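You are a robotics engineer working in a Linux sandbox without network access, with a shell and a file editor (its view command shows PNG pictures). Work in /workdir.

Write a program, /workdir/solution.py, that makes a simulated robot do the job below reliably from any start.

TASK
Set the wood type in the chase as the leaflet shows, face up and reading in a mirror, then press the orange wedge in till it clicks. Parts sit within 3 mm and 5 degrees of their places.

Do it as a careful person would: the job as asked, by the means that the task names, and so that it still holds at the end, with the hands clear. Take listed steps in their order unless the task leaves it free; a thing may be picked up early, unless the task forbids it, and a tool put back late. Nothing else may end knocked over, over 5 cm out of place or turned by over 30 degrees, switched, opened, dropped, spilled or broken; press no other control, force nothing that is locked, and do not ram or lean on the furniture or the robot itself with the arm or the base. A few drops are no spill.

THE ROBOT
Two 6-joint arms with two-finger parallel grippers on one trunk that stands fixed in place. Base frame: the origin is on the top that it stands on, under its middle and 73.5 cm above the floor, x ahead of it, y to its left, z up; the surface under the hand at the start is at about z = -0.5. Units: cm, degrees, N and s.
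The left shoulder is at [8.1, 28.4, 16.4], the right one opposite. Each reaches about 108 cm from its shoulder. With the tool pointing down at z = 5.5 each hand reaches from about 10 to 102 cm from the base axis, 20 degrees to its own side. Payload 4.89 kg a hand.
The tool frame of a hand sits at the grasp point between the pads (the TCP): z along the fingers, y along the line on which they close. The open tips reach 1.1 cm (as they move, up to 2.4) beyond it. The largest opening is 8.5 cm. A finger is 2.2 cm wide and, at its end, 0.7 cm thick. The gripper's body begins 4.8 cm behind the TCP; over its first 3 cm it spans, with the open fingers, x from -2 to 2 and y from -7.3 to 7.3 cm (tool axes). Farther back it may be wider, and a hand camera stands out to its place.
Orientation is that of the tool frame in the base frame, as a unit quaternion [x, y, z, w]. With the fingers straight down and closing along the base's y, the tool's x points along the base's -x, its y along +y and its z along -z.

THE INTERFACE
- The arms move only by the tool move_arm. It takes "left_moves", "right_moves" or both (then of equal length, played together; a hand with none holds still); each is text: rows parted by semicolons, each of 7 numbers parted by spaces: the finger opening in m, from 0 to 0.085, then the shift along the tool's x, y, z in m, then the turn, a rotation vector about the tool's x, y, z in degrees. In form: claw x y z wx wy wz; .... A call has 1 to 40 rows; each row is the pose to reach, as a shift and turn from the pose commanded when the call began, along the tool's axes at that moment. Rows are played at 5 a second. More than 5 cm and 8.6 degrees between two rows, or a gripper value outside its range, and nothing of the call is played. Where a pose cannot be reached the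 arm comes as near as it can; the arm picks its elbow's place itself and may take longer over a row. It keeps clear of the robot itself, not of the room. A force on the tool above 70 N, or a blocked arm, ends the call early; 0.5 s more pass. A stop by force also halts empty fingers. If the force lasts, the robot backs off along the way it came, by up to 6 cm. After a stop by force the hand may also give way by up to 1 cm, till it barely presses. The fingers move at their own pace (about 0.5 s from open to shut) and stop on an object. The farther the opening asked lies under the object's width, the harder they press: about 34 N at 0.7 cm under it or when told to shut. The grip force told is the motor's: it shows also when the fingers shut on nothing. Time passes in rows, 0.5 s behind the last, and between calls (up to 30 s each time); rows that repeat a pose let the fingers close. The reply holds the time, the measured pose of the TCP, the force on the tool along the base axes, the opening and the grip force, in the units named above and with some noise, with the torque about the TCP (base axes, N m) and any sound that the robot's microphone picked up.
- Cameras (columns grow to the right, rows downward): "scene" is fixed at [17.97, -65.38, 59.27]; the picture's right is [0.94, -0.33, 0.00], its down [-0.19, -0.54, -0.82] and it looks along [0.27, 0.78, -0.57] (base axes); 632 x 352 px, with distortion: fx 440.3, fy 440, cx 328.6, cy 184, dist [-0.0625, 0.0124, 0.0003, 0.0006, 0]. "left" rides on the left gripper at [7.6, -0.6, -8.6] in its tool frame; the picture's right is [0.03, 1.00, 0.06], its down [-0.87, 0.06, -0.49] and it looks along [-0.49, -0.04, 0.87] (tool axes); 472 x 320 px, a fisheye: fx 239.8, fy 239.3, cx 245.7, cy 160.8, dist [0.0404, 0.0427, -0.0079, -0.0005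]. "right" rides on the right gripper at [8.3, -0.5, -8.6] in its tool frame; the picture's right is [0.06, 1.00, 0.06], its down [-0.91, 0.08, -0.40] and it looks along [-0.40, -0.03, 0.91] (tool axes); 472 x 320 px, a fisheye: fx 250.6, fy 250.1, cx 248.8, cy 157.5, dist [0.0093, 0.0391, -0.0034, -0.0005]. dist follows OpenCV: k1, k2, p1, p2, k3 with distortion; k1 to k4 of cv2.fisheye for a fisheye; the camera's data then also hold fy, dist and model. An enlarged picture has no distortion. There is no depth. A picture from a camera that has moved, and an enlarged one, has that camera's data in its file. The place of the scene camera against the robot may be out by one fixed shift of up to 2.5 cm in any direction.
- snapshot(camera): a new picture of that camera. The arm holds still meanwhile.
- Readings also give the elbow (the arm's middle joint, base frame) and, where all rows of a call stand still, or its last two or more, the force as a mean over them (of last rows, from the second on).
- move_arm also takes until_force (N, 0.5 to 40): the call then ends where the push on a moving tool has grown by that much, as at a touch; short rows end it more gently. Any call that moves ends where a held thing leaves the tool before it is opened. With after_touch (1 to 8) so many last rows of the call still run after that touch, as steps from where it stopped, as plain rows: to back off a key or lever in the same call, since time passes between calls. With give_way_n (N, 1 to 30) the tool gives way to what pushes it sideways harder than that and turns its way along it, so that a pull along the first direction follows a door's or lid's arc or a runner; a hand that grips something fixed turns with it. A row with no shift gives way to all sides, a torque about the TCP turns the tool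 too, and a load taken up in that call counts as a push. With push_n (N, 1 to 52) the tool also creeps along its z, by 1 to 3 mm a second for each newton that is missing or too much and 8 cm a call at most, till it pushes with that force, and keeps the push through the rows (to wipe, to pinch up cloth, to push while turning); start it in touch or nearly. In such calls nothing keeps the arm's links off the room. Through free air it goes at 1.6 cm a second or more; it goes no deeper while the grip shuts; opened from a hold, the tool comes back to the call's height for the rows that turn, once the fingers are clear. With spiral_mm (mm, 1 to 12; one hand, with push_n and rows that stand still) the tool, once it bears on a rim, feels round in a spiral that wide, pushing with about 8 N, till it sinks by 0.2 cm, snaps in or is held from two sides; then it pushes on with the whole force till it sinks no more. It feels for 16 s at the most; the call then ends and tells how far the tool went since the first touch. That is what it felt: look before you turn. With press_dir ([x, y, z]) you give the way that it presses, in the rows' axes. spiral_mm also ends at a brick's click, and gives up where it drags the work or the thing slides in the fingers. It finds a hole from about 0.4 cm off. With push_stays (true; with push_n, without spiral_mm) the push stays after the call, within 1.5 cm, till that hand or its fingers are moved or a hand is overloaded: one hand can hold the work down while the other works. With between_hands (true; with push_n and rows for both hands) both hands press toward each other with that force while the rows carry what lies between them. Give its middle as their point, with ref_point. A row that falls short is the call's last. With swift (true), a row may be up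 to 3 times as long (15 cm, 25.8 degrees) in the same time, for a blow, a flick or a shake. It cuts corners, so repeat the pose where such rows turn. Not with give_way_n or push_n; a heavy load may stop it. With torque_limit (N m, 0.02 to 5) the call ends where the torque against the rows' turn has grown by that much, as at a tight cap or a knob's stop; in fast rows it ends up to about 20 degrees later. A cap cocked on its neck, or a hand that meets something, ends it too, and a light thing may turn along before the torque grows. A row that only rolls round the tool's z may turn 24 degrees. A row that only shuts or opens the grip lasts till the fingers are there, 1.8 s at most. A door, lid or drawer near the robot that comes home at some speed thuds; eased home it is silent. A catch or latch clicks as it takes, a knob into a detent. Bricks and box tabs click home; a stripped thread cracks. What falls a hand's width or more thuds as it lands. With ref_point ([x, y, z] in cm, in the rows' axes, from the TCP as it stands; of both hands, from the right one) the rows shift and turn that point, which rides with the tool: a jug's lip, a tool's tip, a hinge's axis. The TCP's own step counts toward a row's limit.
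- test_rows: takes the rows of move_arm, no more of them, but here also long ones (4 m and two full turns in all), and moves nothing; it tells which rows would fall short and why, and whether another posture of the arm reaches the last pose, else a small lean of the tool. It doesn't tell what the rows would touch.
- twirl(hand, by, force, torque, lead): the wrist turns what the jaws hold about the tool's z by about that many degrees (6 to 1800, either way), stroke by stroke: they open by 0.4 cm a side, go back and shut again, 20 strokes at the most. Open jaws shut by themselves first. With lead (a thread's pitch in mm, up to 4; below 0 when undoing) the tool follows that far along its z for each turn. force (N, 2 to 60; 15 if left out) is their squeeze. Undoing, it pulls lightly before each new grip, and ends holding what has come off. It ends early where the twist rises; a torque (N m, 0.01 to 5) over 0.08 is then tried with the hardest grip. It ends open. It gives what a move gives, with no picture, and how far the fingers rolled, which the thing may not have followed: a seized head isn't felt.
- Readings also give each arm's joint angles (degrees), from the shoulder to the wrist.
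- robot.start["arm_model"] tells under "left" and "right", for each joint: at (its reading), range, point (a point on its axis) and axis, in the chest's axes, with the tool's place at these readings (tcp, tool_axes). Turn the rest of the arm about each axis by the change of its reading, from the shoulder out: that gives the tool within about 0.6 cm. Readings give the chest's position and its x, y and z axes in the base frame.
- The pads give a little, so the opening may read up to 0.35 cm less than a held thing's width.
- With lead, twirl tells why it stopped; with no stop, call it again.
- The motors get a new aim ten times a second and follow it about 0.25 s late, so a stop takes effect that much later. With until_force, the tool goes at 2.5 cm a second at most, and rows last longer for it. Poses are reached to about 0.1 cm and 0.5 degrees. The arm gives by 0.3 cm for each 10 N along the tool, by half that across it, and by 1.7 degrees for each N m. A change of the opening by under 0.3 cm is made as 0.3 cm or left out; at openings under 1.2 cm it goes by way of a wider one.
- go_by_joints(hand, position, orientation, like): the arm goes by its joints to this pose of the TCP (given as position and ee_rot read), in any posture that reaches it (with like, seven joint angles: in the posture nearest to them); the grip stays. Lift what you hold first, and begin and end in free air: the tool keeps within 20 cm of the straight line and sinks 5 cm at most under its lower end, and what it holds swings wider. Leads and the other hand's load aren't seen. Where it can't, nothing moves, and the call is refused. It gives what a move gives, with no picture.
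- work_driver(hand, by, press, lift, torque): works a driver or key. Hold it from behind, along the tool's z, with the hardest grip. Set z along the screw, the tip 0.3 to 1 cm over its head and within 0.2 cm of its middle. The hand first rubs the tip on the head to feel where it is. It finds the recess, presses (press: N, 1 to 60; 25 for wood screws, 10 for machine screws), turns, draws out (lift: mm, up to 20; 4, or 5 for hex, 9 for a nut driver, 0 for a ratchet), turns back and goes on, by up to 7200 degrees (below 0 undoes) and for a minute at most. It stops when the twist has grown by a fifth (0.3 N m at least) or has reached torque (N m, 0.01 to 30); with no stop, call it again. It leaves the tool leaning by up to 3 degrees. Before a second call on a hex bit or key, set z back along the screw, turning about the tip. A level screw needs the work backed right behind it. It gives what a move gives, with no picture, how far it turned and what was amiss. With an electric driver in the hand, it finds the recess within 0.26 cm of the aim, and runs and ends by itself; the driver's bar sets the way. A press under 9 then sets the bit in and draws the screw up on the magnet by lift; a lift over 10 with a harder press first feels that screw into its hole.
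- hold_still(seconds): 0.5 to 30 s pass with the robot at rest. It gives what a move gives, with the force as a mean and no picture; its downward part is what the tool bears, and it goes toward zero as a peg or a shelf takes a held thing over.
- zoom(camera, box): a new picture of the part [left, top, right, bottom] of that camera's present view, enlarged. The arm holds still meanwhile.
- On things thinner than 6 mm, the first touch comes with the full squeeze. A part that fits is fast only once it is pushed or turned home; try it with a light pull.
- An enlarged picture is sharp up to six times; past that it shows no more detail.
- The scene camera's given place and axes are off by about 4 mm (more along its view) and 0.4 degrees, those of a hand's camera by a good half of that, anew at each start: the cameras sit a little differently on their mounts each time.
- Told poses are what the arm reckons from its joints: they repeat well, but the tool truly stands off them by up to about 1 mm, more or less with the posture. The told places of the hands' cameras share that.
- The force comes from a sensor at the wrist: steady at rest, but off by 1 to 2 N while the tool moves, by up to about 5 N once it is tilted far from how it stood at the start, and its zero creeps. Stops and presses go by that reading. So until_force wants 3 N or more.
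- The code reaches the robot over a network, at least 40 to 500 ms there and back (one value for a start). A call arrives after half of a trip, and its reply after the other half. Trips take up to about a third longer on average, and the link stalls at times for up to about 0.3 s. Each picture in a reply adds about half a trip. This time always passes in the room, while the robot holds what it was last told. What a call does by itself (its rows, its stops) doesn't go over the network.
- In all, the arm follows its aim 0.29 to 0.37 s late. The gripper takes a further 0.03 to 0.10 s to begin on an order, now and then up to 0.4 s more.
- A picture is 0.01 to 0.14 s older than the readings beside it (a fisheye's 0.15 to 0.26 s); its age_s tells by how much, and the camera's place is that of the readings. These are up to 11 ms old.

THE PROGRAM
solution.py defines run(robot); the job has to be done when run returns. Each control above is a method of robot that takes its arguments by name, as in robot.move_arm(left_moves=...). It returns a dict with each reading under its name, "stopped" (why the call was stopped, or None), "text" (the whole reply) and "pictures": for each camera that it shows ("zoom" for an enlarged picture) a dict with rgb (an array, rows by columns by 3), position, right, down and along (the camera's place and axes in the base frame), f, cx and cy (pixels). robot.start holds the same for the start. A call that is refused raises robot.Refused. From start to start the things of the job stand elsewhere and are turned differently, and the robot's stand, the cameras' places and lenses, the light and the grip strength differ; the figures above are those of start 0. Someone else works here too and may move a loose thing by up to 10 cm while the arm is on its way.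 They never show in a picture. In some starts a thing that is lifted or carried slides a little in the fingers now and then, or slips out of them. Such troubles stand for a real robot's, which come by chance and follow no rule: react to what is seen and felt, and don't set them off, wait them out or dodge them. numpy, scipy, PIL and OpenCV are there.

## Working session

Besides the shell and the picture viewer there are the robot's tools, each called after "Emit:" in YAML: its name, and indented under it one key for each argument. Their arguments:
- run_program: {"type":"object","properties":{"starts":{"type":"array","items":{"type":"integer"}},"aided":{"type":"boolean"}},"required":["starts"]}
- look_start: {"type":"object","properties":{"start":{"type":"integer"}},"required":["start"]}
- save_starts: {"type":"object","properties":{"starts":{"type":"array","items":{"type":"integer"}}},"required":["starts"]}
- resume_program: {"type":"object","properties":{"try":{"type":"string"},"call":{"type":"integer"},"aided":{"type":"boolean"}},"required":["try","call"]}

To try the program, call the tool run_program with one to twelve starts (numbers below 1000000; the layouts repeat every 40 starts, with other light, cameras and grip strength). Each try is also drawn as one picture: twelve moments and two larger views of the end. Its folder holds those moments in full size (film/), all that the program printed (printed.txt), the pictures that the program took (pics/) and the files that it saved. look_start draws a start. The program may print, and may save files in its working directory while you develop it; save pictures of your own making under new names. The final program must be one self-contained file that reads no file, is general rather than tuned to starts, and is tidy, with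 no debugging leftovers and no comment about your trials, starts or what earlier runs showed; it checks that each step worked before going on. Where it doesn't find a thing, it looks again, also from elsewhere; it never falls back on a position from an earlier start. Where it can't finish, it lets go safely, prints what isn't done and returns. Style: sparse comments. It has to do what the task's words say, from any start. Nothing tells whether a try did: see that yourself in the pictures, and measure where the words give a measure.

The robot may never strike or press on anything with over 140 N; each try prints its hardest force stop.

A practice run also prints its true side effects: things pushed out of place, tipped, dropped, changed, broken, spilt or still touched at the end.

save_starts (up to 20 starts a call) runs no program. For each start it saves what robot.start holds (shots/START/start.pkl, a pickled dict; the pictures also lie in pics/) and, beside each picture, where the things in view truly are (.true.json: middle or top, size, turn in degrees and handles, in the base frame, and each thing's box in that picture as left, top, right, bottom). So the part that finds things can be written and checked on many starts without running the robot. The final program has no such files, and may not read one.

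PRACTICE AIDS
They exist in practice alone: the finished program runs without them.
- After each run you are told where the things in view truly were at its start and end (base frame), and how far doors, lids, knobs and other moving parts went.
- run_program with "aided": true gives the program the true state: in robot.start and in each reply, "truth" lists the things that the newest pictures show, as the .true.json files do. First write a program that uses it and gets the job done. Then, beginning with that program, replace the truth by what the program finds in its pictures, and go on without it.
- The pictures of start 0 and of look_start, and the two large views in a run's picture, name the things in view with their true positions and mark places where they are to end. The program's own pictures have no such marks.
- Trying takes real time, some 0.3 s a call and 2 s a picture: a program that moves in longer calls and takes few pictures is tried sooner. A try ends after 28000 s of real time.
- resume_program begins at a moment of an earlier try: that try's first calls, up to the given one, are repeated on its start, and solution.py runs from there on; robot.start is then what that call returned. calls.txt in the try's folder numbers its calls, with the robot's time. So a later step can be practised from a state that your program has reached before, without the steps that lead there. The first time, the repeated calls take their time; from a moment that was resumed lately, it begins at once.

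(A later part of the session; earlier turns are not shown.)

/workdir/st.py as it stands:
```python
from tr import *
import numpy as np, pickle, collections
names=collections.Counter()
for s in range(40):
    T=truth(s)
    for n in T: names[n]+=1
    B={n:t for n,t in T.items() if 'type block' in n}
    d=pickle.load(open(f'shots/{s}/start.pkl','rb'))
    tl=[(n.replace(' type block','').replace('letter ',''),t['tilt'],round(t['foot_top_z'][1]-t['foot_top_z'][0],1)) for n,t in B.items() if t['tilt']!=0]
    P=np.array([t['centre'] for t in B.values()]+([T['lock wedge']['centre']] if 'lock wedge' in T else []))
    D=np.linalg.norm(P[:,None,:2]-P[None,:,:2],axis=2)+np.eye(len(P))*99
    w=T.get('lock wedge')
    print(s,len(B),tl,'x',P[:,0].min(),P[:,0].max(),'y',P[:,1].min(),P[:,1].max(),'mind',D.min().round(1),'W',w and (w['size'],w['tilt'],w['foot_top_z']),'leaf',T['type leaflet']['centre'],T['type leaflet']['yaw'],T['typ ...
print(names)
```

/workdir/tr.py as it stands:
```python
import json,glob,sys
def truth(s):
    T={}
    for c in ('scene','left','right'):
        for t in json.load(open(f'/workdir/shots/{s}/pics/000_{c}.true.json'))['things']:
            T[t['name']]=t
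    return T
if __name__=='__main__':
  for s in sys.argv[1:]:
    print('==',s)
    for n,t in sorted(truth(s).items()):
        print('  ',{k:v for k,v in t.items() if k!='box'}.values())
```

```bash
cd /workdir; sed -i "s/,'leaf',T\['type leaflet'\]\['centre'\],T\['type leaflet'\]\['yaw'\],T\['type leaflet'\]\['size'\]/,'leaf',[T.get('type leaflet',{}).get(k) for k in ('centre','yaw','size')]/" st.py; python3 st.py
```

```text
0 11 [] x 18.0 45.3 y -27.3 30.1 mind 6.2 W ([1.6, 3.0, 2.3], 90, [-0.5, 1.1]) leaf [[61.7, 0.0, 11.8], -87.0, [39.0, 17.9, 24.7]] [59.65, 36.87, 31.01] [62.15, -11.48, 25.47]
1 11 [] x 11.7 41.4 y -25.0 40.4 mind 5.0 W ([1.5, 2.8, 2.1], 90, [-0.9, 0.6]) leaf [[56.8, -5.2, 12.5], -85.0, [42.5, 19.5, 26.9]] [34.01, 44.52, 29.43] [47.02, 6.14, 28.9]
2 9 [] x 22.0 44.0 y -15.8 29.6 mind 6.0 W ([1.7, 3.2, 2.4], 90, [-0.4, 1.3]) leaf [[60.0, 12.1, 13.8], -82.0, [45.1, 20.7, 28.5]] [54.19, 14.52, 29.2] [67.75, -38.73, 27.57]
3 10 [('l', 90, 1.8)] x 10.3 36.1 y -23.4 36.2 mind 6.7 W ([1.6, 3.0, 2.2], 90, [-0.5, 1.1]) leaf [[52.3, 5.3, 12.2], -81.0, [40.4, 18.5, 25.5]] [45.4, 32.96, 30.37] [55.76, -5.89, 33.38]
4 11 [('e', 90, 2.0), ('l', 90, 3.1)] x 5.9 43.7 y -12.1 49.6 mind 7.2 W ([1.6, 3.1, 2.3], 90, [-0.8, 0.8]) leaf [[61.2, 17.6, 13.3], -95.0, [44.6, 20.5, 28.2]] [44.29, 55.86, 29.9] [46.64, 8.46, 29.52]
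5 11 [('e', 90, 1.7)] x 10.6 35.3 y -18.8 33.7 mind 4.8 W ([1.7, 3.1, 2.4], 90, [-0.9, 0.8]) leaf [[49.0, 20.4, 12.8], -75.0, [43.3, 19.9, 27.4]] [32.69, 45.61, 29.0] [47.44, 2.45, 25.42]
6 11 [('e', 90, 1.7)] x 17.4 45.6 y 7.4 72.7 mind 5.2 W ([1.6, 3.0, 2.2], 90, [-0.9, 0.6]) leaf [None, None, None] [20.34, 79.85, 27.32] [56.07, 1.56, 30.76]
7 11 [] x 20.3 46.7 y -22.5 39.8 mind 6.3 W ([1.6, 3.0, 2.2], 90, [-0.6, 1.0]) leaf [[57.6, -2.5, 12.6], -87.0, [42.0, 19.2, 26.5]] [39.01, 40.29, 32.86] [61.04, -7.65, 26.85]
8 11 [] x 17.1 45.8 y -25.6 42.4 mind 8.2 W ([1.6, 2.9, 2.2], 90, [-0.9, 0.6]) leaf [[63.3, 3.7, 12.3], -101.0, [42.0, 19.3, 26.5]] [47.15, 44.32, 24.32] [56.03, -2.67, 32.9]
9 11 [] x 12.2 45.6 y -28.0 27.3 mind 5.3 W ([1.6, 2.9, 2.2], 90, [-0.1, 1.5]) leaf [[62.6, 2.9, 12.3], -98.0, [39.1, 17.9, 24.7]] [37.29, 41.91, 33.7] [47.4, -2.06, 27.64]
10 10 [('e', 90, 1.9)] x 12.5 40.9 y -25.4 29.0 mind 6.0 W ([1.7, 3.1, 2.3], 90, [-0.7, 1.0]) leaf [[58.2, 3.6, 12.7], -91.0, [42.5, 19.5, 26.8]] [52.67, 19.3, 27.47] [56.82, -29.26, 31.13]
11 11 [('e', 90, 2.0)] x 8.4 40.4 y -17.0 44.2 mind 5.5 W ([1.6, 2.9, 2.2], 90, [-0.5, 1.0]) leaf [[54.2, 16.8, 12.9], -77.0, [42.5, 19.5, 26.9]] [41.35, 49.81, 32.52] [56.0, -2.47, 31.04]
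12 9 [] x 15.2 52.5 y 23.7 79.4 mind 5.3 W ([1.6, 2.9, 2.2], 90, [-0.6, 1.0]) leaf [None, None, None] [20.76, 92.05, 33.68] [38.33, 6.16, 28.76]
13 11 [] x 7.2 39.9 y -7.4 59.1 mind 5.6 W ([1.6, 3.0, 2.2], 90, [-0.3, 1.3]) leaf [[56.9, 23.5, 13.7], -86.0, [44.3, 20.3, 28.0]] [15.09, 66.59, 34.09] [47.29, 4.18, 26.99]
14 11 [] x 12.7 46.2 y -15.6 40.0 mind 5.4 W ([1.5, 2.8, 2.1], 90, [0.0, 1.5]) leaf [[60.6, 5.0, 13.8], -101.0, [43.6, 20.0, 27.5]] [44.27, 47.28, 27.79] [47.5, 1.27, 23.82]
15 11 [('e', 90, 1.9)] x 18.0 46.9 y -4.5 48.7 mind 5.4 W ([1.5, 2.8, 2.1], 90, [-1.0, 0.5]) leaf [[61.8, 9.0, 11.9], -99.0, [40.8, 18.7, 25.8]] [40.5, 48.08, 33.76] [56.12, 0.63, 30.86]
16 11 [('l', 90, 1.9)] x 17.2 45.4 y -21.8 35.9 mind 6.5 W ([1.6, 3.0, 2.3], 90, [-0.9, 0.7]) leaf [[61.9, 5.7, 11.9], -91.0, [40.7, 18.6, 25.7]] [44.15, 34.56, 26.86] [54.73, -12.28, 31.86]
17 10 [] x 8.4 45.1 y -29.5 26.2 mind 8.5 W ([1.7, 3.2, 2.4], 90, [-0.5, 1.2]) leaf [[60.7, -1.8, 12.6], -90.0, [41.5, 19.0, 26.2]] [54.51, 13.38, 33.59] [55.94, -40.79, 26.41]
18 10 [] x 14.1 46.6 y 10.4 65.1 mind 4.8 W ([1.6, 3.0, 2.3], 90, [-0.1, 1.5]) leaf [None, None, None] [35.01, 89.66, 34.01] [38.58, 4.68, 31.29]
19 11 [('l', 90, 3.2)] x 16.6 47.6 y -22.6 42.7 mind 6.2 W ([1.6, 3.0, 2.3], 90, [-0.5, 1.1]) leaf [[61.4, 3.9, 11.8], -93.0, [39.1, 17.9, 24.7]] [48.6, 40.69, 27.4] [47.47, 1.43, 23.83]
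20 10 [] x 14.8 45.2 y -20.4 28.2 mind 6.5 W ([1.5, 2.8, 2.1], 90, [-0.7, 0.8]) leaf [[58.5, 12.3, 12.1], -84.0, [40.8, 18.7, 25.8]] [56.73, 32.96, 28.58] [54.18, -14.68, 23.92]
21 11 [('l', 90, 2.8)] x 8.5 44.5 y -11.4 45.0 mind 7.7 W ([1.6, 3.1, 2.3], 90, [-0.2, 1.4]) leaf [[57.0, 16.6, 13.4], -83.0, [43.1, 19.8, 27.3]] [32.7, 45.59, 29.95] [38.4, 6.05, 32.71]
22 10 [('l', 90, 1.8)] x 20.5 48.1 y -15.2 44.8 mind 5.6 W ([1.7, 3.2, 2.4], 90, [-0.2, 1.5]) leaf [[61.8, 7.0, 13.2], -94.0, [42.6, 19.5, 26.9]] [59.39, 25.69, 28.68] [51.67, -21.96, 26.34]
23 10 [] x 10.4 46.0 y -20.4 23.7 mind 5.1 W ([1.6, 3.1, 2.3], 90, [-0.6, 1.0]) leaf [[57.5, 13.1, 13.6], -78.0, [44.9, 20.6, 28.4]] [51.1, 23.24, 28.97] [50.6, -24.15, 23.89]
24 11 [('l', 90, 3.0)] x 13.0 54.7 y -25.0 33.3 mind 5.4 W ([1.6, 3.0, 2.3], 90, [-0.9, 0.7]) leaf [[61.1, -3.2, 13.1], -96.0, [44.5, 20.4, 28.1]] [45.15, 33.24, 23.42] [58.04, -12.38, 28.23]
25 11 [('e', 90, 3.0)] x 10.1 34.3 y -27.3 29.2 mind 5.3 W ([1.6, 3.1, 2.3], 90, [-0.9, 0.7]) leaf [[46.0, 10.9, 12.6], -92.0, [42.8, 19.6, 27.0]] [49.99, 25.48, 31.35] [59.69, -15.7, 23.8]
26 11 [('e', 90, 1.8)] x 13.9 41.0 y -21.6 30.6 mind 5.7 W ([1.6, 2.9, 2.2], 90, [-0.9, 0.6]) leaf [[57.8, -3.1, 11.9], -96.0, [40.5, 18.6, 25.6]] [40.12, 39.25, 30.06] [47.45, -1.56, 29.65]
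27 11 [] x 12.5 46.7 y -19.8 35.8 mind 5.2 W ([1.5, 2.9, 2.2], 90, [-0.9, 0.6]) leaf [[55.8, -2.2, 11.5], -92.0, [39.4, 18.0, 24.9]] [32.58, 45.71, 23.6] [47.43, 3.39, 24.76]
28 10 [] x 18.5 45.8 y -33.9 27.6 mind 8.2 W ([1.6, 3.0, 2.3], 90, [-0.8, 0.8]) leaf [[58.1, -3.3, 12.2], -94.0, [40.9, 18.8, 25.9]] [54.47, 13.43, 32.79] [49.88, -25.65, 26.95]
29 11 [('e', 90, 2.9)] x 11.9 39.3 y -17.4 42.2 mind 5.1 W ([1.6, 3.0, 2.2], 90, [0.0, 1.6]) leaf [[54.8, 19.8, 13.1], -76.0, [41.4, 19.0, 26.2]] [40.12, 50.85, 34.38] [38.77, 1.99, 33.93]
30 11 [('e', 90, 3.0)] x 14.2 49.3 y -22.3 38.4 mind 6.1 W ([1.5, 2.8, 2.1], 90, [-0.7, 0.9]) leaf [[61.1, -3.9, 12.4], -92.0, [41.3, 18.9, 26.1]] [49.7, 26.0, 33.98] [53.07, -18.21, 23.49]
31 10 [] x 21.3 58.9 y 24.2 71.2 mind 7.8 W ([1.6, 3.1, 2.3], 90, [-0.9, 0.8]) leaf [None, None, None] [38.1, 46.67, 26.16] [38.67, 3.94, 34.06]
32 9 [] x 13.1 43.8 y -22.5 39.9 mind 4.3 W ([1.7, 3.1, 2.3], 90, [-0.6, 1.1]) leaf [[57.5, 12.8, 12.4], -79.0, [41.0, 18.8, 25.9]] [58.35, 30.03, 28.66] [66.84, -27.97, 28.24]
33 10 [] x 12.3 41.6 y -27.7 27.3 mind 5.7 W ([1.5, 2.9, 2.2], 90, [-0.8, 0.8]) leaf [[57.5, 5.3, 13.6], -89.0, [45.4, 20.8, 28.7]] [51.38, 22.48, 30.3] [53.46, -17.0, 24.21]
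34 10 [] x 12.4 47.7 y -16.6 36.3 mind 5.0 W ([1.5, 2.8, 2.1], 90, [-0.4, 1.1]) leaf [[60.5, 6.1, 13.4], -88.0, [43.7, 20.0, 27.6]] [54.19, 14.58, 27.05] [65.53, -45.32, 30.15]
35 11 [] x 19.2 45.2 y -25.9 35.7 mind 5.2 W ([1.7, 3.2, 2.4], 90, [-0.2, 1.6]) leaf [[58.8, 4.3, 13.6], -92.0, [43.7, 20.0, 27.6]] [47.85, 43.52, 26.21] [47.44, -1.99, 28.89]
36 10 [] x 24.0 47.4 y 8.1 77.1 mind 6.1 W ([1.6, 2.9, 2.2], 90, [-0.3, 1.3]) leaf [None, None, None] [20.45, 78.99, 23.92] [46.61, 9.0, 31.32]
37 11 [('l', 90, 1.8)] x 6.8 44.4 y -13.0 44.5 mind 6.3 W ([1.5, 2.8, 2.1], 90, [-0.8, 0.7]) leaf [[58.4, 21.5, 12.1], -79.0, [40.7, 18.7, 25.7]] [39.96, 59.76, 25.39] [38.44, 5.57, 33.32]
38 10 [] x 17.1 50.7 y 11.2 71.9 mind 5.6 W ([1.7, 3.2, 2.4], 90, [-0.9, 0.7]) leaf [None, None, None] [20.79, 91.48, 30.12] [47.43, 0.84, 27.05]
39 11 [('l', 90, 2.0)] x 13.6 41.7 y -20.0 36.0 mind 5.9 W ([1.5, 2.8, 2.1], 90, [-0.8, 0.7]) leaf [[58.9, 2.4, 11.8], -98.0, [40.0, 18.3, 25.2]] [43.23, 35.8, 32.1] [55.28, -9.63, 31.4]
Counter({'letter t type block': 40, 'letter h type block': 40, 'letter a type block': 40, 'letter n type block': 40, 'letter k type block': 40, 'letter y type block': 40, 'letter o type block': 40, 'letter u type block': 40, 'lock wedge': 40, 'heart type block': 39, 'letter l type block': 35, 'type leaflet': 34, 'yellow ribbon spool': 34, 'letter e type block': 27, 'blue ribbon spool': 26, 'spool rest': 19, 'red ribbon spool': 14, 'dispenser cheek': 14, 'dispenser leaflet': 4, 'slotted rack': 1})
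```

```bash
cd /workdir; cat > base.py <<'E'
import numpy as np, cv2, pickle
from scipy.spatial.transform import Rotation as Rot

DOWN = np.array([[-1., 0, 0], [0, 1, 0], [0, 0, -1]])
def rz(a): return Rot.from_euler('z', a, degrees=True).as_matrix()
def ry(a): return Rot.from_euler('y', a, degrees=True).as_matrix()
def rx(a): return Rot.from_euler('x', a, degrees=True).as_matrix()

class Arm:
    def __init__(s, robot, side):
        s.r, s.side = robot, side
        s.last = robot.start
        s.p = np.array(robot.start[side + '_position'], float)
        s.R = Rot.from_quat(robot.start[side + '_ee_rot']).as_matrix()
        s.w = robot.start[side + '_width']
    def meas(s):
        return np.array(s.last[s.side + '_position'], float), Rot.from_quat(s.last[s.side + '_ee_rot']).as_matrix()
    def go(s, p=None, R=None, w=None, step=4.0, ang=8.0, hold=0, **kw):
        p = s.p if p is None else np.array(p, float)
        R = s.R if R is None else R
        w = s.w if w is None else w
        d = s.R.T @ (p - s.p)
        rv = Rot.from_matrix(s.R.T @ R).as_rotvec(degrees=True)
        n = int(max(1, np.ceil(np.linalg.norm(d) / step), np.ceil(np.linalg.norm(rv) / ang)))
        rows = [[w / 100, *(d * k / n / 100), *(rv * k / n)] for k in list(range(1, n + 1)) + [n] * hold]
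        txt = ';'.join(' '.join('%.5f' % v for v in r) for r in rows)
        s.last = s.r.move_arm(**{s.side + '_moves': txt}, **kw)
        s.p, s.R, s.w = p, R, w
        return s.last
E
cat base.py > solution.py; cat >> solution.py <<'E'

def run(robot):
    R = Arm(robot, 'right'); L = Arm(robot, 'left')
    o = robot.zoom(camera='scene', box=[340,55,540,285])
    print(o['text'])
    o = R.go([40,-2,30]); print(o['text'], o['pictures'].keys())
    o = R.go([38,0,22], ry(-35)@DOWN); print(o['text'])
    o = robot.snapshot(camera='right')
    for b in ([100,60,250,160],[230,60,380,160],[100,140,250,240],[230,140,380,240]):
        o = robot.zoom(camera='right', box=b); print(o['text'], {k:v for k,v in o['pictures']['zoom'].items() if k!='rgb'}, o['pictures']['zoom']['rgb'].shape)
    o = R.go([30,3,18], ry(25)@DOWN); print(o['text'])
    o = robot.snapshot(camera='right')
E
```

```text
(no output)
```

Emit:
run_program:
  starts: [0]

```text
start 0: the program ran to its end; ended at 8 s after 10 calls; force stops 0; side effects: none; picture: runs/004_start0/film.png
truly, at the start (base frame, cm): letter t type block middle [18.0, 9.9, 0.7], turned 50.0 degrees; letter h type block middle [20.0, 1.0, 0.7], turned -100.0 degrees; letter a type block middle [30.5, 28.2, 0.7], turned -50.0 degrees; letter n type block middle [34.4, -16.6, 0.7], turned 19.0 degrees; letter k type block middle [36.4, -5.6, 0.7], turned 14.0 degrees; heart type block middle [28.3, -15.8, 0.7], turned 62.0 degrees; letter y type block middle [26.9, 21.3, 0.7], turned -56.0 degrees; letter o type block middle [19.5, 22.8, 0.7], turned -113.0 degrees; letter u type block middle [45.3, -16.1, 0.7], turned 36.0 degrees; lock wedge middle [43.6, 14.4, 0.3], turned -39.0 degrees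; type leaflet middle [61.7, 0.0, 11.8], turned -87.0 degrees; letter l type block middle [41.3, -27.3, 0.6], turned -107.0 degrees; letter e type block middle [40.3, 30.1, 0.7], turned -54.0 degrees; yellow ribbon spool middle [35.2, -33.7, 3.5], turned 119.0 degrees; blue ribbon spool middle [37.8, -38.3, 3.3], turned -61.0 degrees; spool rest middle [38.0, -38.6, 0.5], turned -61.0 degrees
truly, at the end (base frame, cm): letter t type block middle [18.0, 9.9, 0.7], turned 50.0 degrees; letter h type block middle [20.0, 1.0, 0.7], turned -100.0 degrees; letter a type block middle [30.5, 28.2, 0.7], turned -50.0 degrees; letter n type block middle [34.4, -16.6, 0.7], turned 19.0 degrees; letter k type block middle [36.4, -5.6, 0.7], turned 14.0 degrees; heart type block middle [28.3, -15.8, 0.7], turned 62.0 degrees; letter y type block middle [26.9, 21.3, 0.7], turned -56.0 degrees; letter o type block middle [19.5, 22.8, 0.7], turned -113.0 degrees; letter u type block middle [45.3, -16.1, 0.7], turned 36.0 degrees; lock wedge middle [43.6, 14.4, 0.3], turned -39.0 degrees; type leaflet middle [61.7, 0.0, 11.8], turned -87.0 degrees; letter e type block middle [40.3, 30.1, 0.7], turned -54.0 degrees; letter l type block middle [41.3, -27.3, 0.6], turned -107.0 degrees; yellow ribbon spool middle [35.2, -33.7, 3.5], turned 119.0 degrees; dispenser cheek middle [20.4, -37.4, 3.5], turned -17.0 degrees; blue ribbon spool middle [37.8, -38.3, 3.3], turned -61.0 degrees

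left_torque: [-0.01, 0.01, 0.0]
left_width: 8.5
left_gripper_force: 0.0
left_joint angles: [-8.9, 4.3, 0.0, 91.0, 95.2, 90.0, -8.9]
left_elbow: [9.19, 41.82, 58.8]
right_position: [38.05, 0.03, 22.09]
right_ee_rot: [0.001, 0.954, -0.001, 0.3]
right_ft_force: [0.9, -0.3, -2.3]
right_torque: [0.03, -0.14, 0.05]
right_width: 8.5
right_gripper_force: 0.1
right_joint angles: [49.6, 2.2, 0.0, 120.3, 146.7, 115.9, 44.0]
right_elbow: [6.51, -40.3, 58.89]
right joints allow a turn about the tool's z of: [130.0, -220.0]
chest position: [-0.0, 0.01, 16.38]
chest axes: [[1.0, 0.0, 0.0], [0.0, 1.0, 0.0], [0.0, 0.0, 1.0]]
2.65 times; it has an f, cx and cy of its own {'position': array([26.21, -0.61, 24.38]), 'right': array([-0.0146,  0.9964, -0.0835]), 'down': array([0.5218, 0.0789, 0.8494]), 'along': array([ 0.853 , -0.0312, -0.5209]), 'f': 664.2, 'cx': 468.3, 'cy': 385.9, 'age_s': 0.233} (472, 472, 3)
2.75 times; it has an f, cx and cy of its own {'position': array([26.21, -0.61, 24.38]), 'right': array([-0.0147,  0.9964, -0.0835]), 'down': array([0.522 , 0.0789, 0.8493]), 'along': array([ 0.8528, -0.0312, -0.5212]), 'f': 690.2, 'cx': 54.2, 'cy': 387.5, 'age_s': 0.212} (472, 472, 3)
2.69 times; it has an f, cx and cy of its own {'position': array([26.22, -0.61, 24.39]), 'right': array([-0.0147,  0.9964, -0.0835]), 'down': array([0.5221, 0.0789, 0.8492]), 'along': array([ 0.8528, -0.0312, -0.5213]), 'f': 674.7, 'cx': 468.6, 'cy': 132.2, 'age_s': 0.224} (472, 472, 3)
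2.80 times; it has an f, cx and cy of its own {'position': array([26.22, -0.61, 24.39]), 'right': array([-0.0147,  0.9964, -0.0835]), 'down': array([0.5221, 0.0789, 0.8492]), 'along': array([ 0.8527, -0.0311, -0.5213]), 'f': 701.0, 'cx': 54.3, 'cy': 131.2, 'age_s': 0.227} (472, 472, 3)
time_s: 7.9
left_position: [59.65, 36.88, 31.01]
left_ee_rot: [0.0, 1.0, 0.0, 0.0]
left_ft_force: [-0.1, 0.0, 0.0]
left_torque: [0.0, -0.01, 0.01]
left_width: 8.5
left_gripper_force: 0.0
left_joint angles: [-8.9, 4.2, 0.0, 91.0, 95.3, 90.0, -8.9]
left_elbow: [9.19, 41.82, 58.8]
right_position: [29.97, 3.02, 18.1]
right_ee_rot: [-0.001, 0.976, 0.002, -0.217]
right_ft_force: [-2.0, 0.5, 1.4]
right_torque: [-0.04, -0.29, 0.04]
right_width: 8.5
right_gripper_force: 0.2
right_joint angles: [39.0, 12.3, 0.0, 99.5, 91.9, 74.4, 36.2]
right_elbow: [12.59, -35.79, 57.91]
right joints allow a turn about the tool's z of: [130.0, -210.0]
chest position: [-0.0, 0.01, 16.38]
chest axes: [[1.0, 0.0, 0.0], [0.0, 1.0, 0.0], [0.0, 0.0, 1.0]]
```

```bash
cd /workdir; ls runs/004_start0 runs/004_start0/*/; cat runs/004_start0/calls.txt | cut -c1-200; head -50 runs/004_start0/printed.txt
```

```text
runs/004_start0:
calls.txt
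film
film.png
pics
printed.txt
solution.py

runs/004_start0/film/:
00_0s.png
01_0s.png
02_0s.png
03_5s.png
04_5s.png
05_5s.png
06_5s.png
07_5s.png
08_5s.png
09_8s.png
10_8s.png
11_8s.png

runs/004_start0/pics/:
000_left.json
000_left.png
000_right.json
000_right.png
000_scene.json
000_scene.png
001_zoom.json
001_zoom.png
004_right.json
004_right.png
005_zoom.json
005_zoom.png
006_zoom.json
006_zoom.png
007_zoom.json
007_zoom.png
009_zoom.json
009_zoom.png
011_right.json
011_right.png
1 0.1 s zoom
2 2.4 s move_arm
3 4.2 s move_arm
4 4.3 s snapshot
5 4.6 s zoom
6 4.9 s zoom
7 5.2 s zoom
8 5.4 s zoom
9 7.9 s move_arm
10 8.1 s snapshot
1.50 times; it has an f, cx and cy of its own
time_s: 2.4
left_position: [59.64, 36.87, 31.0]
left_ee_rot: [0.0, 1.0, 0.0, 0.0]
left_ft_force: [0.1, 0.0, 0.1]
left_torque: [-0.01, 0.02, 0.0]
left_width: 8.5
left_gripper_force: 0.1
left_joint angles: [-8.9, 4.3, 0.0, 91.0, 95.2, 90.0, -8.9]
left_elbow: [9.19, 41.82, 58.8]
right_position: [39.92, -2.01, 29.98]
right_ee_rot: [0.0, 1.0, 0.0, 0.002]
right_ft_force: [-0.1, 0.4, 0.1]
right_torque: [-0.03, -0.01, 0.01]
right_width: 8.5
right_gripper_force: 0.0
right_joint angles: [34.9, 2.3, 0.0, 94.6, 97.0, 90.1, 34.9]
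right_elbow: [6.99, -40.4, 58.9]
right joints allow a turn about the tool's z of: [140.0, -210.0]
chest position: [-0.0, 0.01, 16.38]
chest axes: [[1.0, 0.0, 0.0], [0.0, 1.0, 0.0], [0.0, 0.0, 1.0]] dict_keys([])
time_s: 4.2
left_position: [59.65, 36.86, 31.0]
left_ee_rot: [0.0, 1.0, 0.0, 0.0]
left_ft_force: [0.1, 0.1, -0.2]
left_torque: [-0.01, 0.01, 0.0]
left_width: 8.5
left_gripper_force: 0.0
left_joint angles: [-8.9, 4.3, 0.0, 91.0, 95.2, 90.0, -8.9]
left_elbow: [9.19, 41.82, 58.8]
right_position: [38.05, 0.03, 22.09]
right_ee_rot: [0.001, 0.954, -0.001, 0.3]
right_ft_force: [0.9, -0.3, -2.3]
right_torque: [0.03, -0.14, 0.05]
right_width: 8.5
right_gripper_force: 0.1
right_joint angles: [49.6, 2.2, 0.0, 120.3, 146.7, 115.9, 44.0]
right_elbow: [6.51, -40.3, 58.89]
right joints allow a turn about the tool's z of: [130.0, -220.0]
chest position: [-0.0, 0.01, 16.38]
chest axes: [[1.0, 0.0, 0.0], [0.0, 1.0, 0.0], [0.0, 0.0, 1.0]]
2.65 times; it has an f, cx and cy of its own {'position': array([26.21, -0.61, 24.38]), 'right': array([-0.0146,  0.9964, -0.0835]), 'down': array([0.5218, 0.0789, 0.8494]), 'along': array([ 0.853 , -0.0312, -0.5209]), 'f': 664.2, 'cx': 468.3, 'cy': 385.9, 'age_s': 0.233} (472, 472, 3)
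2.75 times; it has an f, cx and cy of its own {'position': array([26.21, -0.61, 24.38]), 'right': array([-0.0147,  0.9964, -0.0835]), 'down': array([0.522 , 0.0789, 0.8493]), 'along': array([ 0.8528, -0.0312, -0.5212]), 'f': 690.2, 'cx': 54.2, 'cy': 387.5, 'age_s': 0.212} (472, 472, 3)
2.69 times; it has an f, cx and cy of its own {'position': array([26.22, -0.61, 24.39]), 'right': array([-0.0147,  0.9964, -0.0835]), 'down': array([0.5221, 0.0789, 0.8492]), 'along': array([ 0.8528, -0.0312, -0.5213]), 'f': 674.7, 'cx': 468.6, 'cy': 132.2, 'age_s': 0.224} (472, 472, 3)
2.80 times; it has an f, cx and cy of its own {'position': array([26.22, -0.61, 24.39]), 'right': array([-0.0147,  0.9964, -0.0835]), 'down': array([0.5221, 0.0789, 0.8492]), 'along': array([ 0.8527, -0.0311, -0.5213]), 'f': 701.0, 'cx': 54.3, 'cy': 131.2, 'age_s': 0.227} (472, 472, 3)
time_s: 7.9
left_position: [59.65, 36.88, 31.01]
left_ee_rot: [0.0, 1.0, 0.0, 0.0]
left_ft_force: [-0.1, 0.0, 0.0]
left_torque: [0.0, -0.01, 0.01]
```

View /workdir/runs/004_start0/film.png

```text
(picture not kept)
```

```bash
cd /workdir; python3 -c "
import cv2, numpy as np
p='runs/004_start0/pics/'
ims=[cv2.imread(p+f'00{i}_zoom.png') for i in (5,6,7,9)]
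m=np.vstack([np.hstack(ims[:2]),np.hstack(ims[2:])])[::-1,::-1]
cv2.imwrite('v/a.png',cv2.resize(m,None,fx=1.3,fy=1.3,interpolation=cv2.INTER_CUBIC))
m=np.vstack([cv2.imread(p+'004_right.png')[::-1,::-1],cv2.imread(p+'011_right.png')[::-1,::-1]])
cv2.imwrite('v/b.png',cv2.resize(m,None,fx=2,fy=2,interpolation=cv2.INTER_CUBIC))
"
```

```text
(no output)
```

View /workdir/v/a.png

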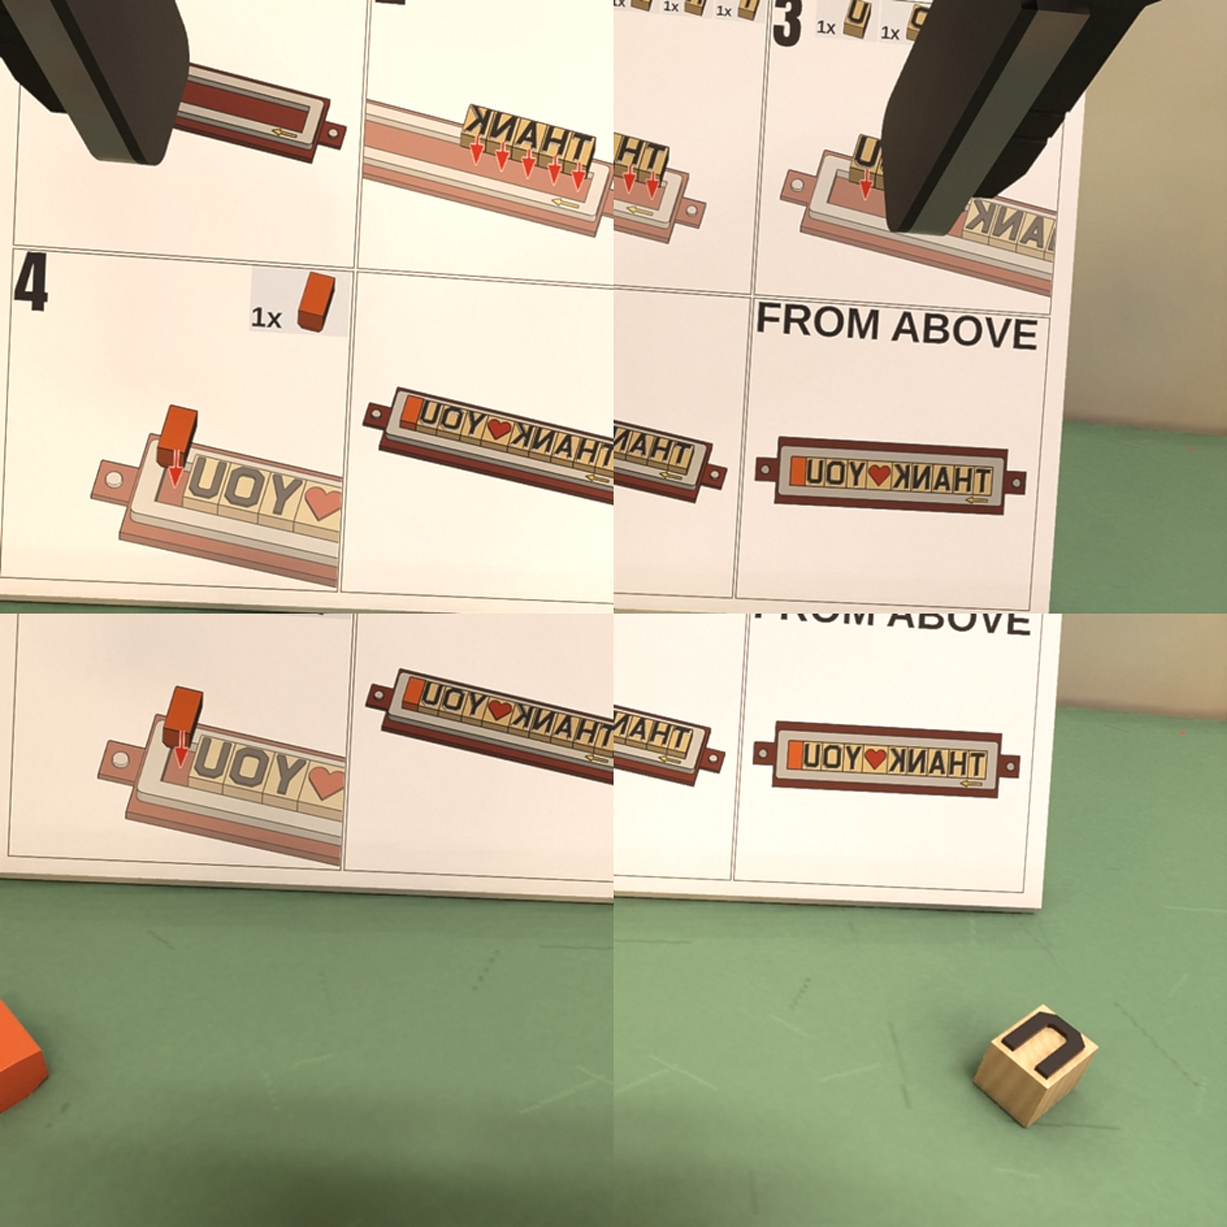

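View /workdir/v/b.png

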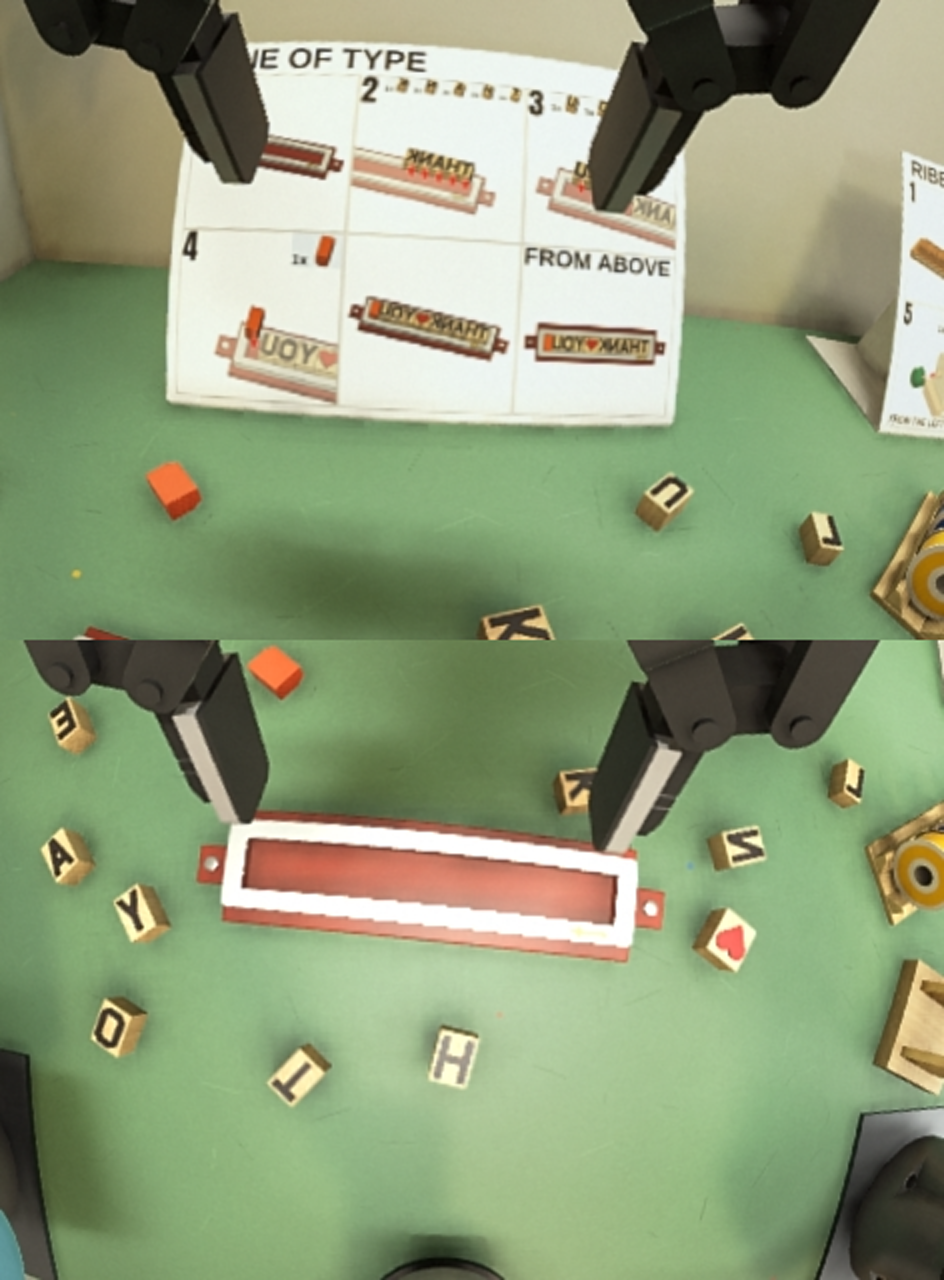

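```bash
cd /workdir; cat >> base.py <<'E'

def axes(c): return np.array([c['right'], c['down'], c['along']], float)
def project(c, P):
    q = (np.asarray(P, float) - np.array(c['position'])) @ axes(c).T
    z = np.maximum(q[..., 2], 1e-3)
    x, y = q[..., 0] / z, q[..., 1] / z
    m = c.get('model')
    r2 = x * x + y * y
    if m == 'fisheye':
        r = np.sqrt(r2) + 1e-9
        t = np.arctan(r); k = c['dist']; t2 = t * t
        g = t * (1 + t2 * (k[0] + t2 * (k[1] + t2 * (k[2] + t2 * k[3])))) / r
        x, y = x * g, y * g
    elif m == 'radial':
        k1, k2, p1, p2, k3 = c['dist']
        g = 1 + r2 * (k1 + r2 * (k2 + r2 * k3))
        x, y = x * g + 2 * p1 * x * y + p2 * (r2 + 2 * x * x), y * g + p1 * (r2 + 2 * y * y) + 2 * p2 * x * y
    return np.stack([c['f'] * x + c['cx'], c.get('fy', c['f']) * y + c['cy']], -1)

def mount(robot, side):
    c = robot.start['pictures'][side]
    R = Rot.from_quat(robot.start[side + '_ee_rot']).as_matrix()
    return R.T @ (c['position'] - np.array(robot.start[side + '_position'])), axes(c) @ R

def cam_now(robot, arm):
    t, A = mount(robot, arm.side)
    p, R = arm.meas()
    c = dict(robot.start['pictures'][arm.side])
    A = A @ R.T
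    c.update(position=p + R @ t, right=A[0], down=A[1], along=A[2])
    return c

def zoom_at(robot, arm, P, rad):
    c = cam_now(robot, arm)
    u = project(c, P)
    h = c['f'] * rad / np.linalg.norm(np.array(P) - c['position'])
    return robot.zoom(camera=arm.side, box=[int(u[0] - h), int(u[1] - h), int(u[0] + h), int(u[1] + h)])['pictures']['zoom']
E
cat base.py > solution.py; cat >> solution.py <<'E'

def look(robot, A, P, R, dist, rad):
    t, ax = mount(robot, A.side)
    d = R @ (ax[2] - 0.25 * ax[1]); d /= np.linalg.norm(d)
    p = np.array(P) - d * dist - R @ t
    print('goto', p)
    o = A.go(p, R, hold=1)
    print(o['stopped'], o[A.side+'_position'])
    return zoom_at(robot, A, P, rad)

def run(robot):
    R = Arm(robot, 'right'); L = Arm(robot, 'left')
    o = R.go([40,-2,30])
    o = R.go([30,3,20], ry(12)@DOWN)
    W=[43.6,14.4,0.3]
    look(robot,R,[28.3,-8,1],ry(12)@DOWN,17,4.5)
    robot.snapshot(camera='right')
    look(robot,R,[28.3,-8,1],ry(-40)@DOWN,20,4.5)
    look(robot,R,[29.5,13,1],ry(-40)@DOWN,20,4.5)
    look(robot,R,[29.5,13,1],ry(12)@DOWN,17,4.5)
    look(robot,R,W,ry(12)@DOWN,17,2.5)
    look(robot,R,W,rz(-39)@ry(-45)@DOWN,20,2.5)
    look(robot,R,W,rz(0)@ry(-45)@DOWN,20,2.5)
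    look(robot,R,W,rz(51)@ry(-45)@DOWN,20,2.5)
    look(robot,R,W,rz(51)@ry(0)@DOWN,20,2.5)
    H=[20,1,0.7]
    look(robot,R,H,rz(0)@ry(12)@DOWN,19,2.5)
    look(robot,R,H,rz(80)@ry(-30)@DOWN,20,2.5)
    look(robot,R,H,rz(0)@ry(12)@DOWN,19,2.5)
    look(robot,R,H,rz(-100)@ry(-30)@DOWN,20,2.5)
E
```

```text
(no output)
```

Emit:
run_program:
  starts: [0]

```text
start 0: the program ran to its end; ended at 41 s after 29 calls; force stops 0; side effects: none; picture: runs/005_start0/film.png
truly, at the start (base frame, cm): letter t type block middle [18.0, 9.9, 0.7], turned 50.0 degrees; letter h type block middle [20.0, 1.0, 0.7], turned -100.0 degrees; letter a type block middle [30.5, 28.2, 0.7], turned -50.0 degrees; letter n type block middle [34.4, -16.6, 0.7], turned 19.0 degrees; letter k type block middle [36.4, -5.6, 0.7], turned 14.0 degrees; heart type block middle [28.3, -15.8, 0.7], turned 62.0 degrees; letter y type block middle [26.9, 21.3, 0.7], turned -56.0 degrees; letter o type block middle [19.5, 22.8, 0.7], turned -113.0 degrees; letter u type block middle [45.3, -16.1, 0.7], turned 36.0 degrees; lock wedge middle [43.6, 14.4, 0.3], turned -39.0 degrees; type leaflet middle [61.7, 0.0, 11.8], turned -87.0 degrees; letter l type block middle [41.3, -27.3, 0.6], turned -107.0 degrees; letter e type block middle [40.3, 30.1, 0.7], turned -54.0 degrees; yellow ribbon spool middle [35.2, -33.7, 3.5], turned 119.0 degrees; blue ribbon spool middle [37.8, -38.3, 3.3], turned -61.0 degrees; spool rest middle [38.0, -38.6, 0.5], turned -61.0 degrees
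truly, at the end (base frame, cm): letter t type block middle [18.0, 9.9, 0.7], turned 50.0 degrees; letter h type block middle [20.0, 1.0, 0.7], turned -100.0 degrees; letter a type block middle [30.5, 28.2, 0.7], turned -50.0 degrees; letter n type block middle [34.4, -16.6, 0.7], turned 19.0 degrees; letter k type block middle [36.4, -5.6, 0.7], turned 14.0 degrees; heart type block middle [28.3, -15.8, 0.7], turned 62.0 degrees; letter y type block middle [26.9, 21.3, 0.7], turned -56.0 degrees; letter o type block middle [19.5, 22.8, 0.7], turned -113.0 degrees; letter u type block middle [45.3, -16.1, 0.7], turned 36.0 degrees; lock wedge middle [43.6, 14.4, 0.3], turned -39.0 degrees; letter e type block middle [40.3, 30.1, 0.7], turned -54.0 degrees; letter l type block middle [41.3, -27.3, 0.6], turned -107.0 degrees; yellow ribbon spool middle [35.2, -33.7, 3.5], turned 119.0 degrees; type leaflet middle [61.7, 0.0, 11.8], turned -87.0 degrees; dispenser cheek middle [20.4, -37.4, 3.5], turned -17.0 degrees; slotted rack middle [23.1, -38.2, 0.3], turned -107.0 degrees
goto [35.34471624 -6.58544913  7.77541794]
None [35.34, -6.62, 7.78]
goto [25.01261725 -6.44523427 12.66099985]
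None [25.01, -6.48, 12.67]
goto [26.21261725 14.55476573 12.66099985]
None [26.17, 14.55, 12.7]
goto [36.54471624 14.41455087  7.77541794]
None [36.52, 14.36, 7.81]
goto [50.64471624 15.81455087  7.07541794]
None [50.65, 15.78, 7.1]
goto [41.24355985 18.30881728 11.63011194]
None [41.21, 18.31, 11.65]
goto [39.30880363 15.95476573 11.63011194]
None [39.26, 15.92, 11.63]
goto [39.69118272 12.04355985 11.63011194]
None [39.66, 12.05, 11.64]
goto [45.52401441 19.24650712 11.34593303]
None [45.48, 19.23, 11.34]
goto [27.12495766  2.50802744  9.4716202 ]
None [27.12, 2.49, 9.48]
goto [18.25830127  0.07587463 12.75469108]
None [18.22, 0.05, 12.82]
goto [27.12495766  2.50802744  9.4716202 ]
None [27.12, 2.49, 9.5]
goto [21.74169873  1.92412537 12.75469108]
None [21.72, 1.97, 12.8]
```

```bash
cd /workdir; cat > mont.py <<'E'
import cv2, numpy as np, sys, glob
def mont(files, out, cols=3, size=None, flip=False, label=True):
    ims=[]
    for f in files:
        im=cv2.imread(f) if isinstance(f,str) else f
        if flip: im=np.ascontiguousarray(im[::-1,::-1])
        if size: 
            s=size/max(im.shape[:2]); im=cv2.resize(im,None,fx=s,fy=s,interpolation=cv2.INTER_CUBIC if s>1 else cv2.INTER_AREA)
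        if isinstance(f,str) and label: cv2.putText(im,f.split('/')[-1][:-4],(3,14),0,0.5,(255,255,0),1)
        ims.append(im)
    h=max(i.shape[0] for i in ims); w=max(i.shape[1] for i in ims)
    rows=(len(ims)+cols-1)//cols
    M=np.zeros((rows*h,cols*w,3),np.uint8)
    for k,i in enumerate(ims): M[k//cols*h:k//cols*h+i.shape[0],k%cols*w:k%cols*w+i.shape[1]]=i
    cv2.imwrite(out,M)
if __name__=='__main__':
    mont(sys.argv[5:],sys.argv[1],int(sys.argv[2]),int(sys.argv[3]),int(sys.argv[4]))
E
f=(runs/005_start0/pics/*zoom.png); python3 mont.py v/a.png 2 640 1 ${f[@]:0:4};  python3 mont.py v/b.png 3 440 1 ${f[@]:4:9}
```

```text
(no output)
```

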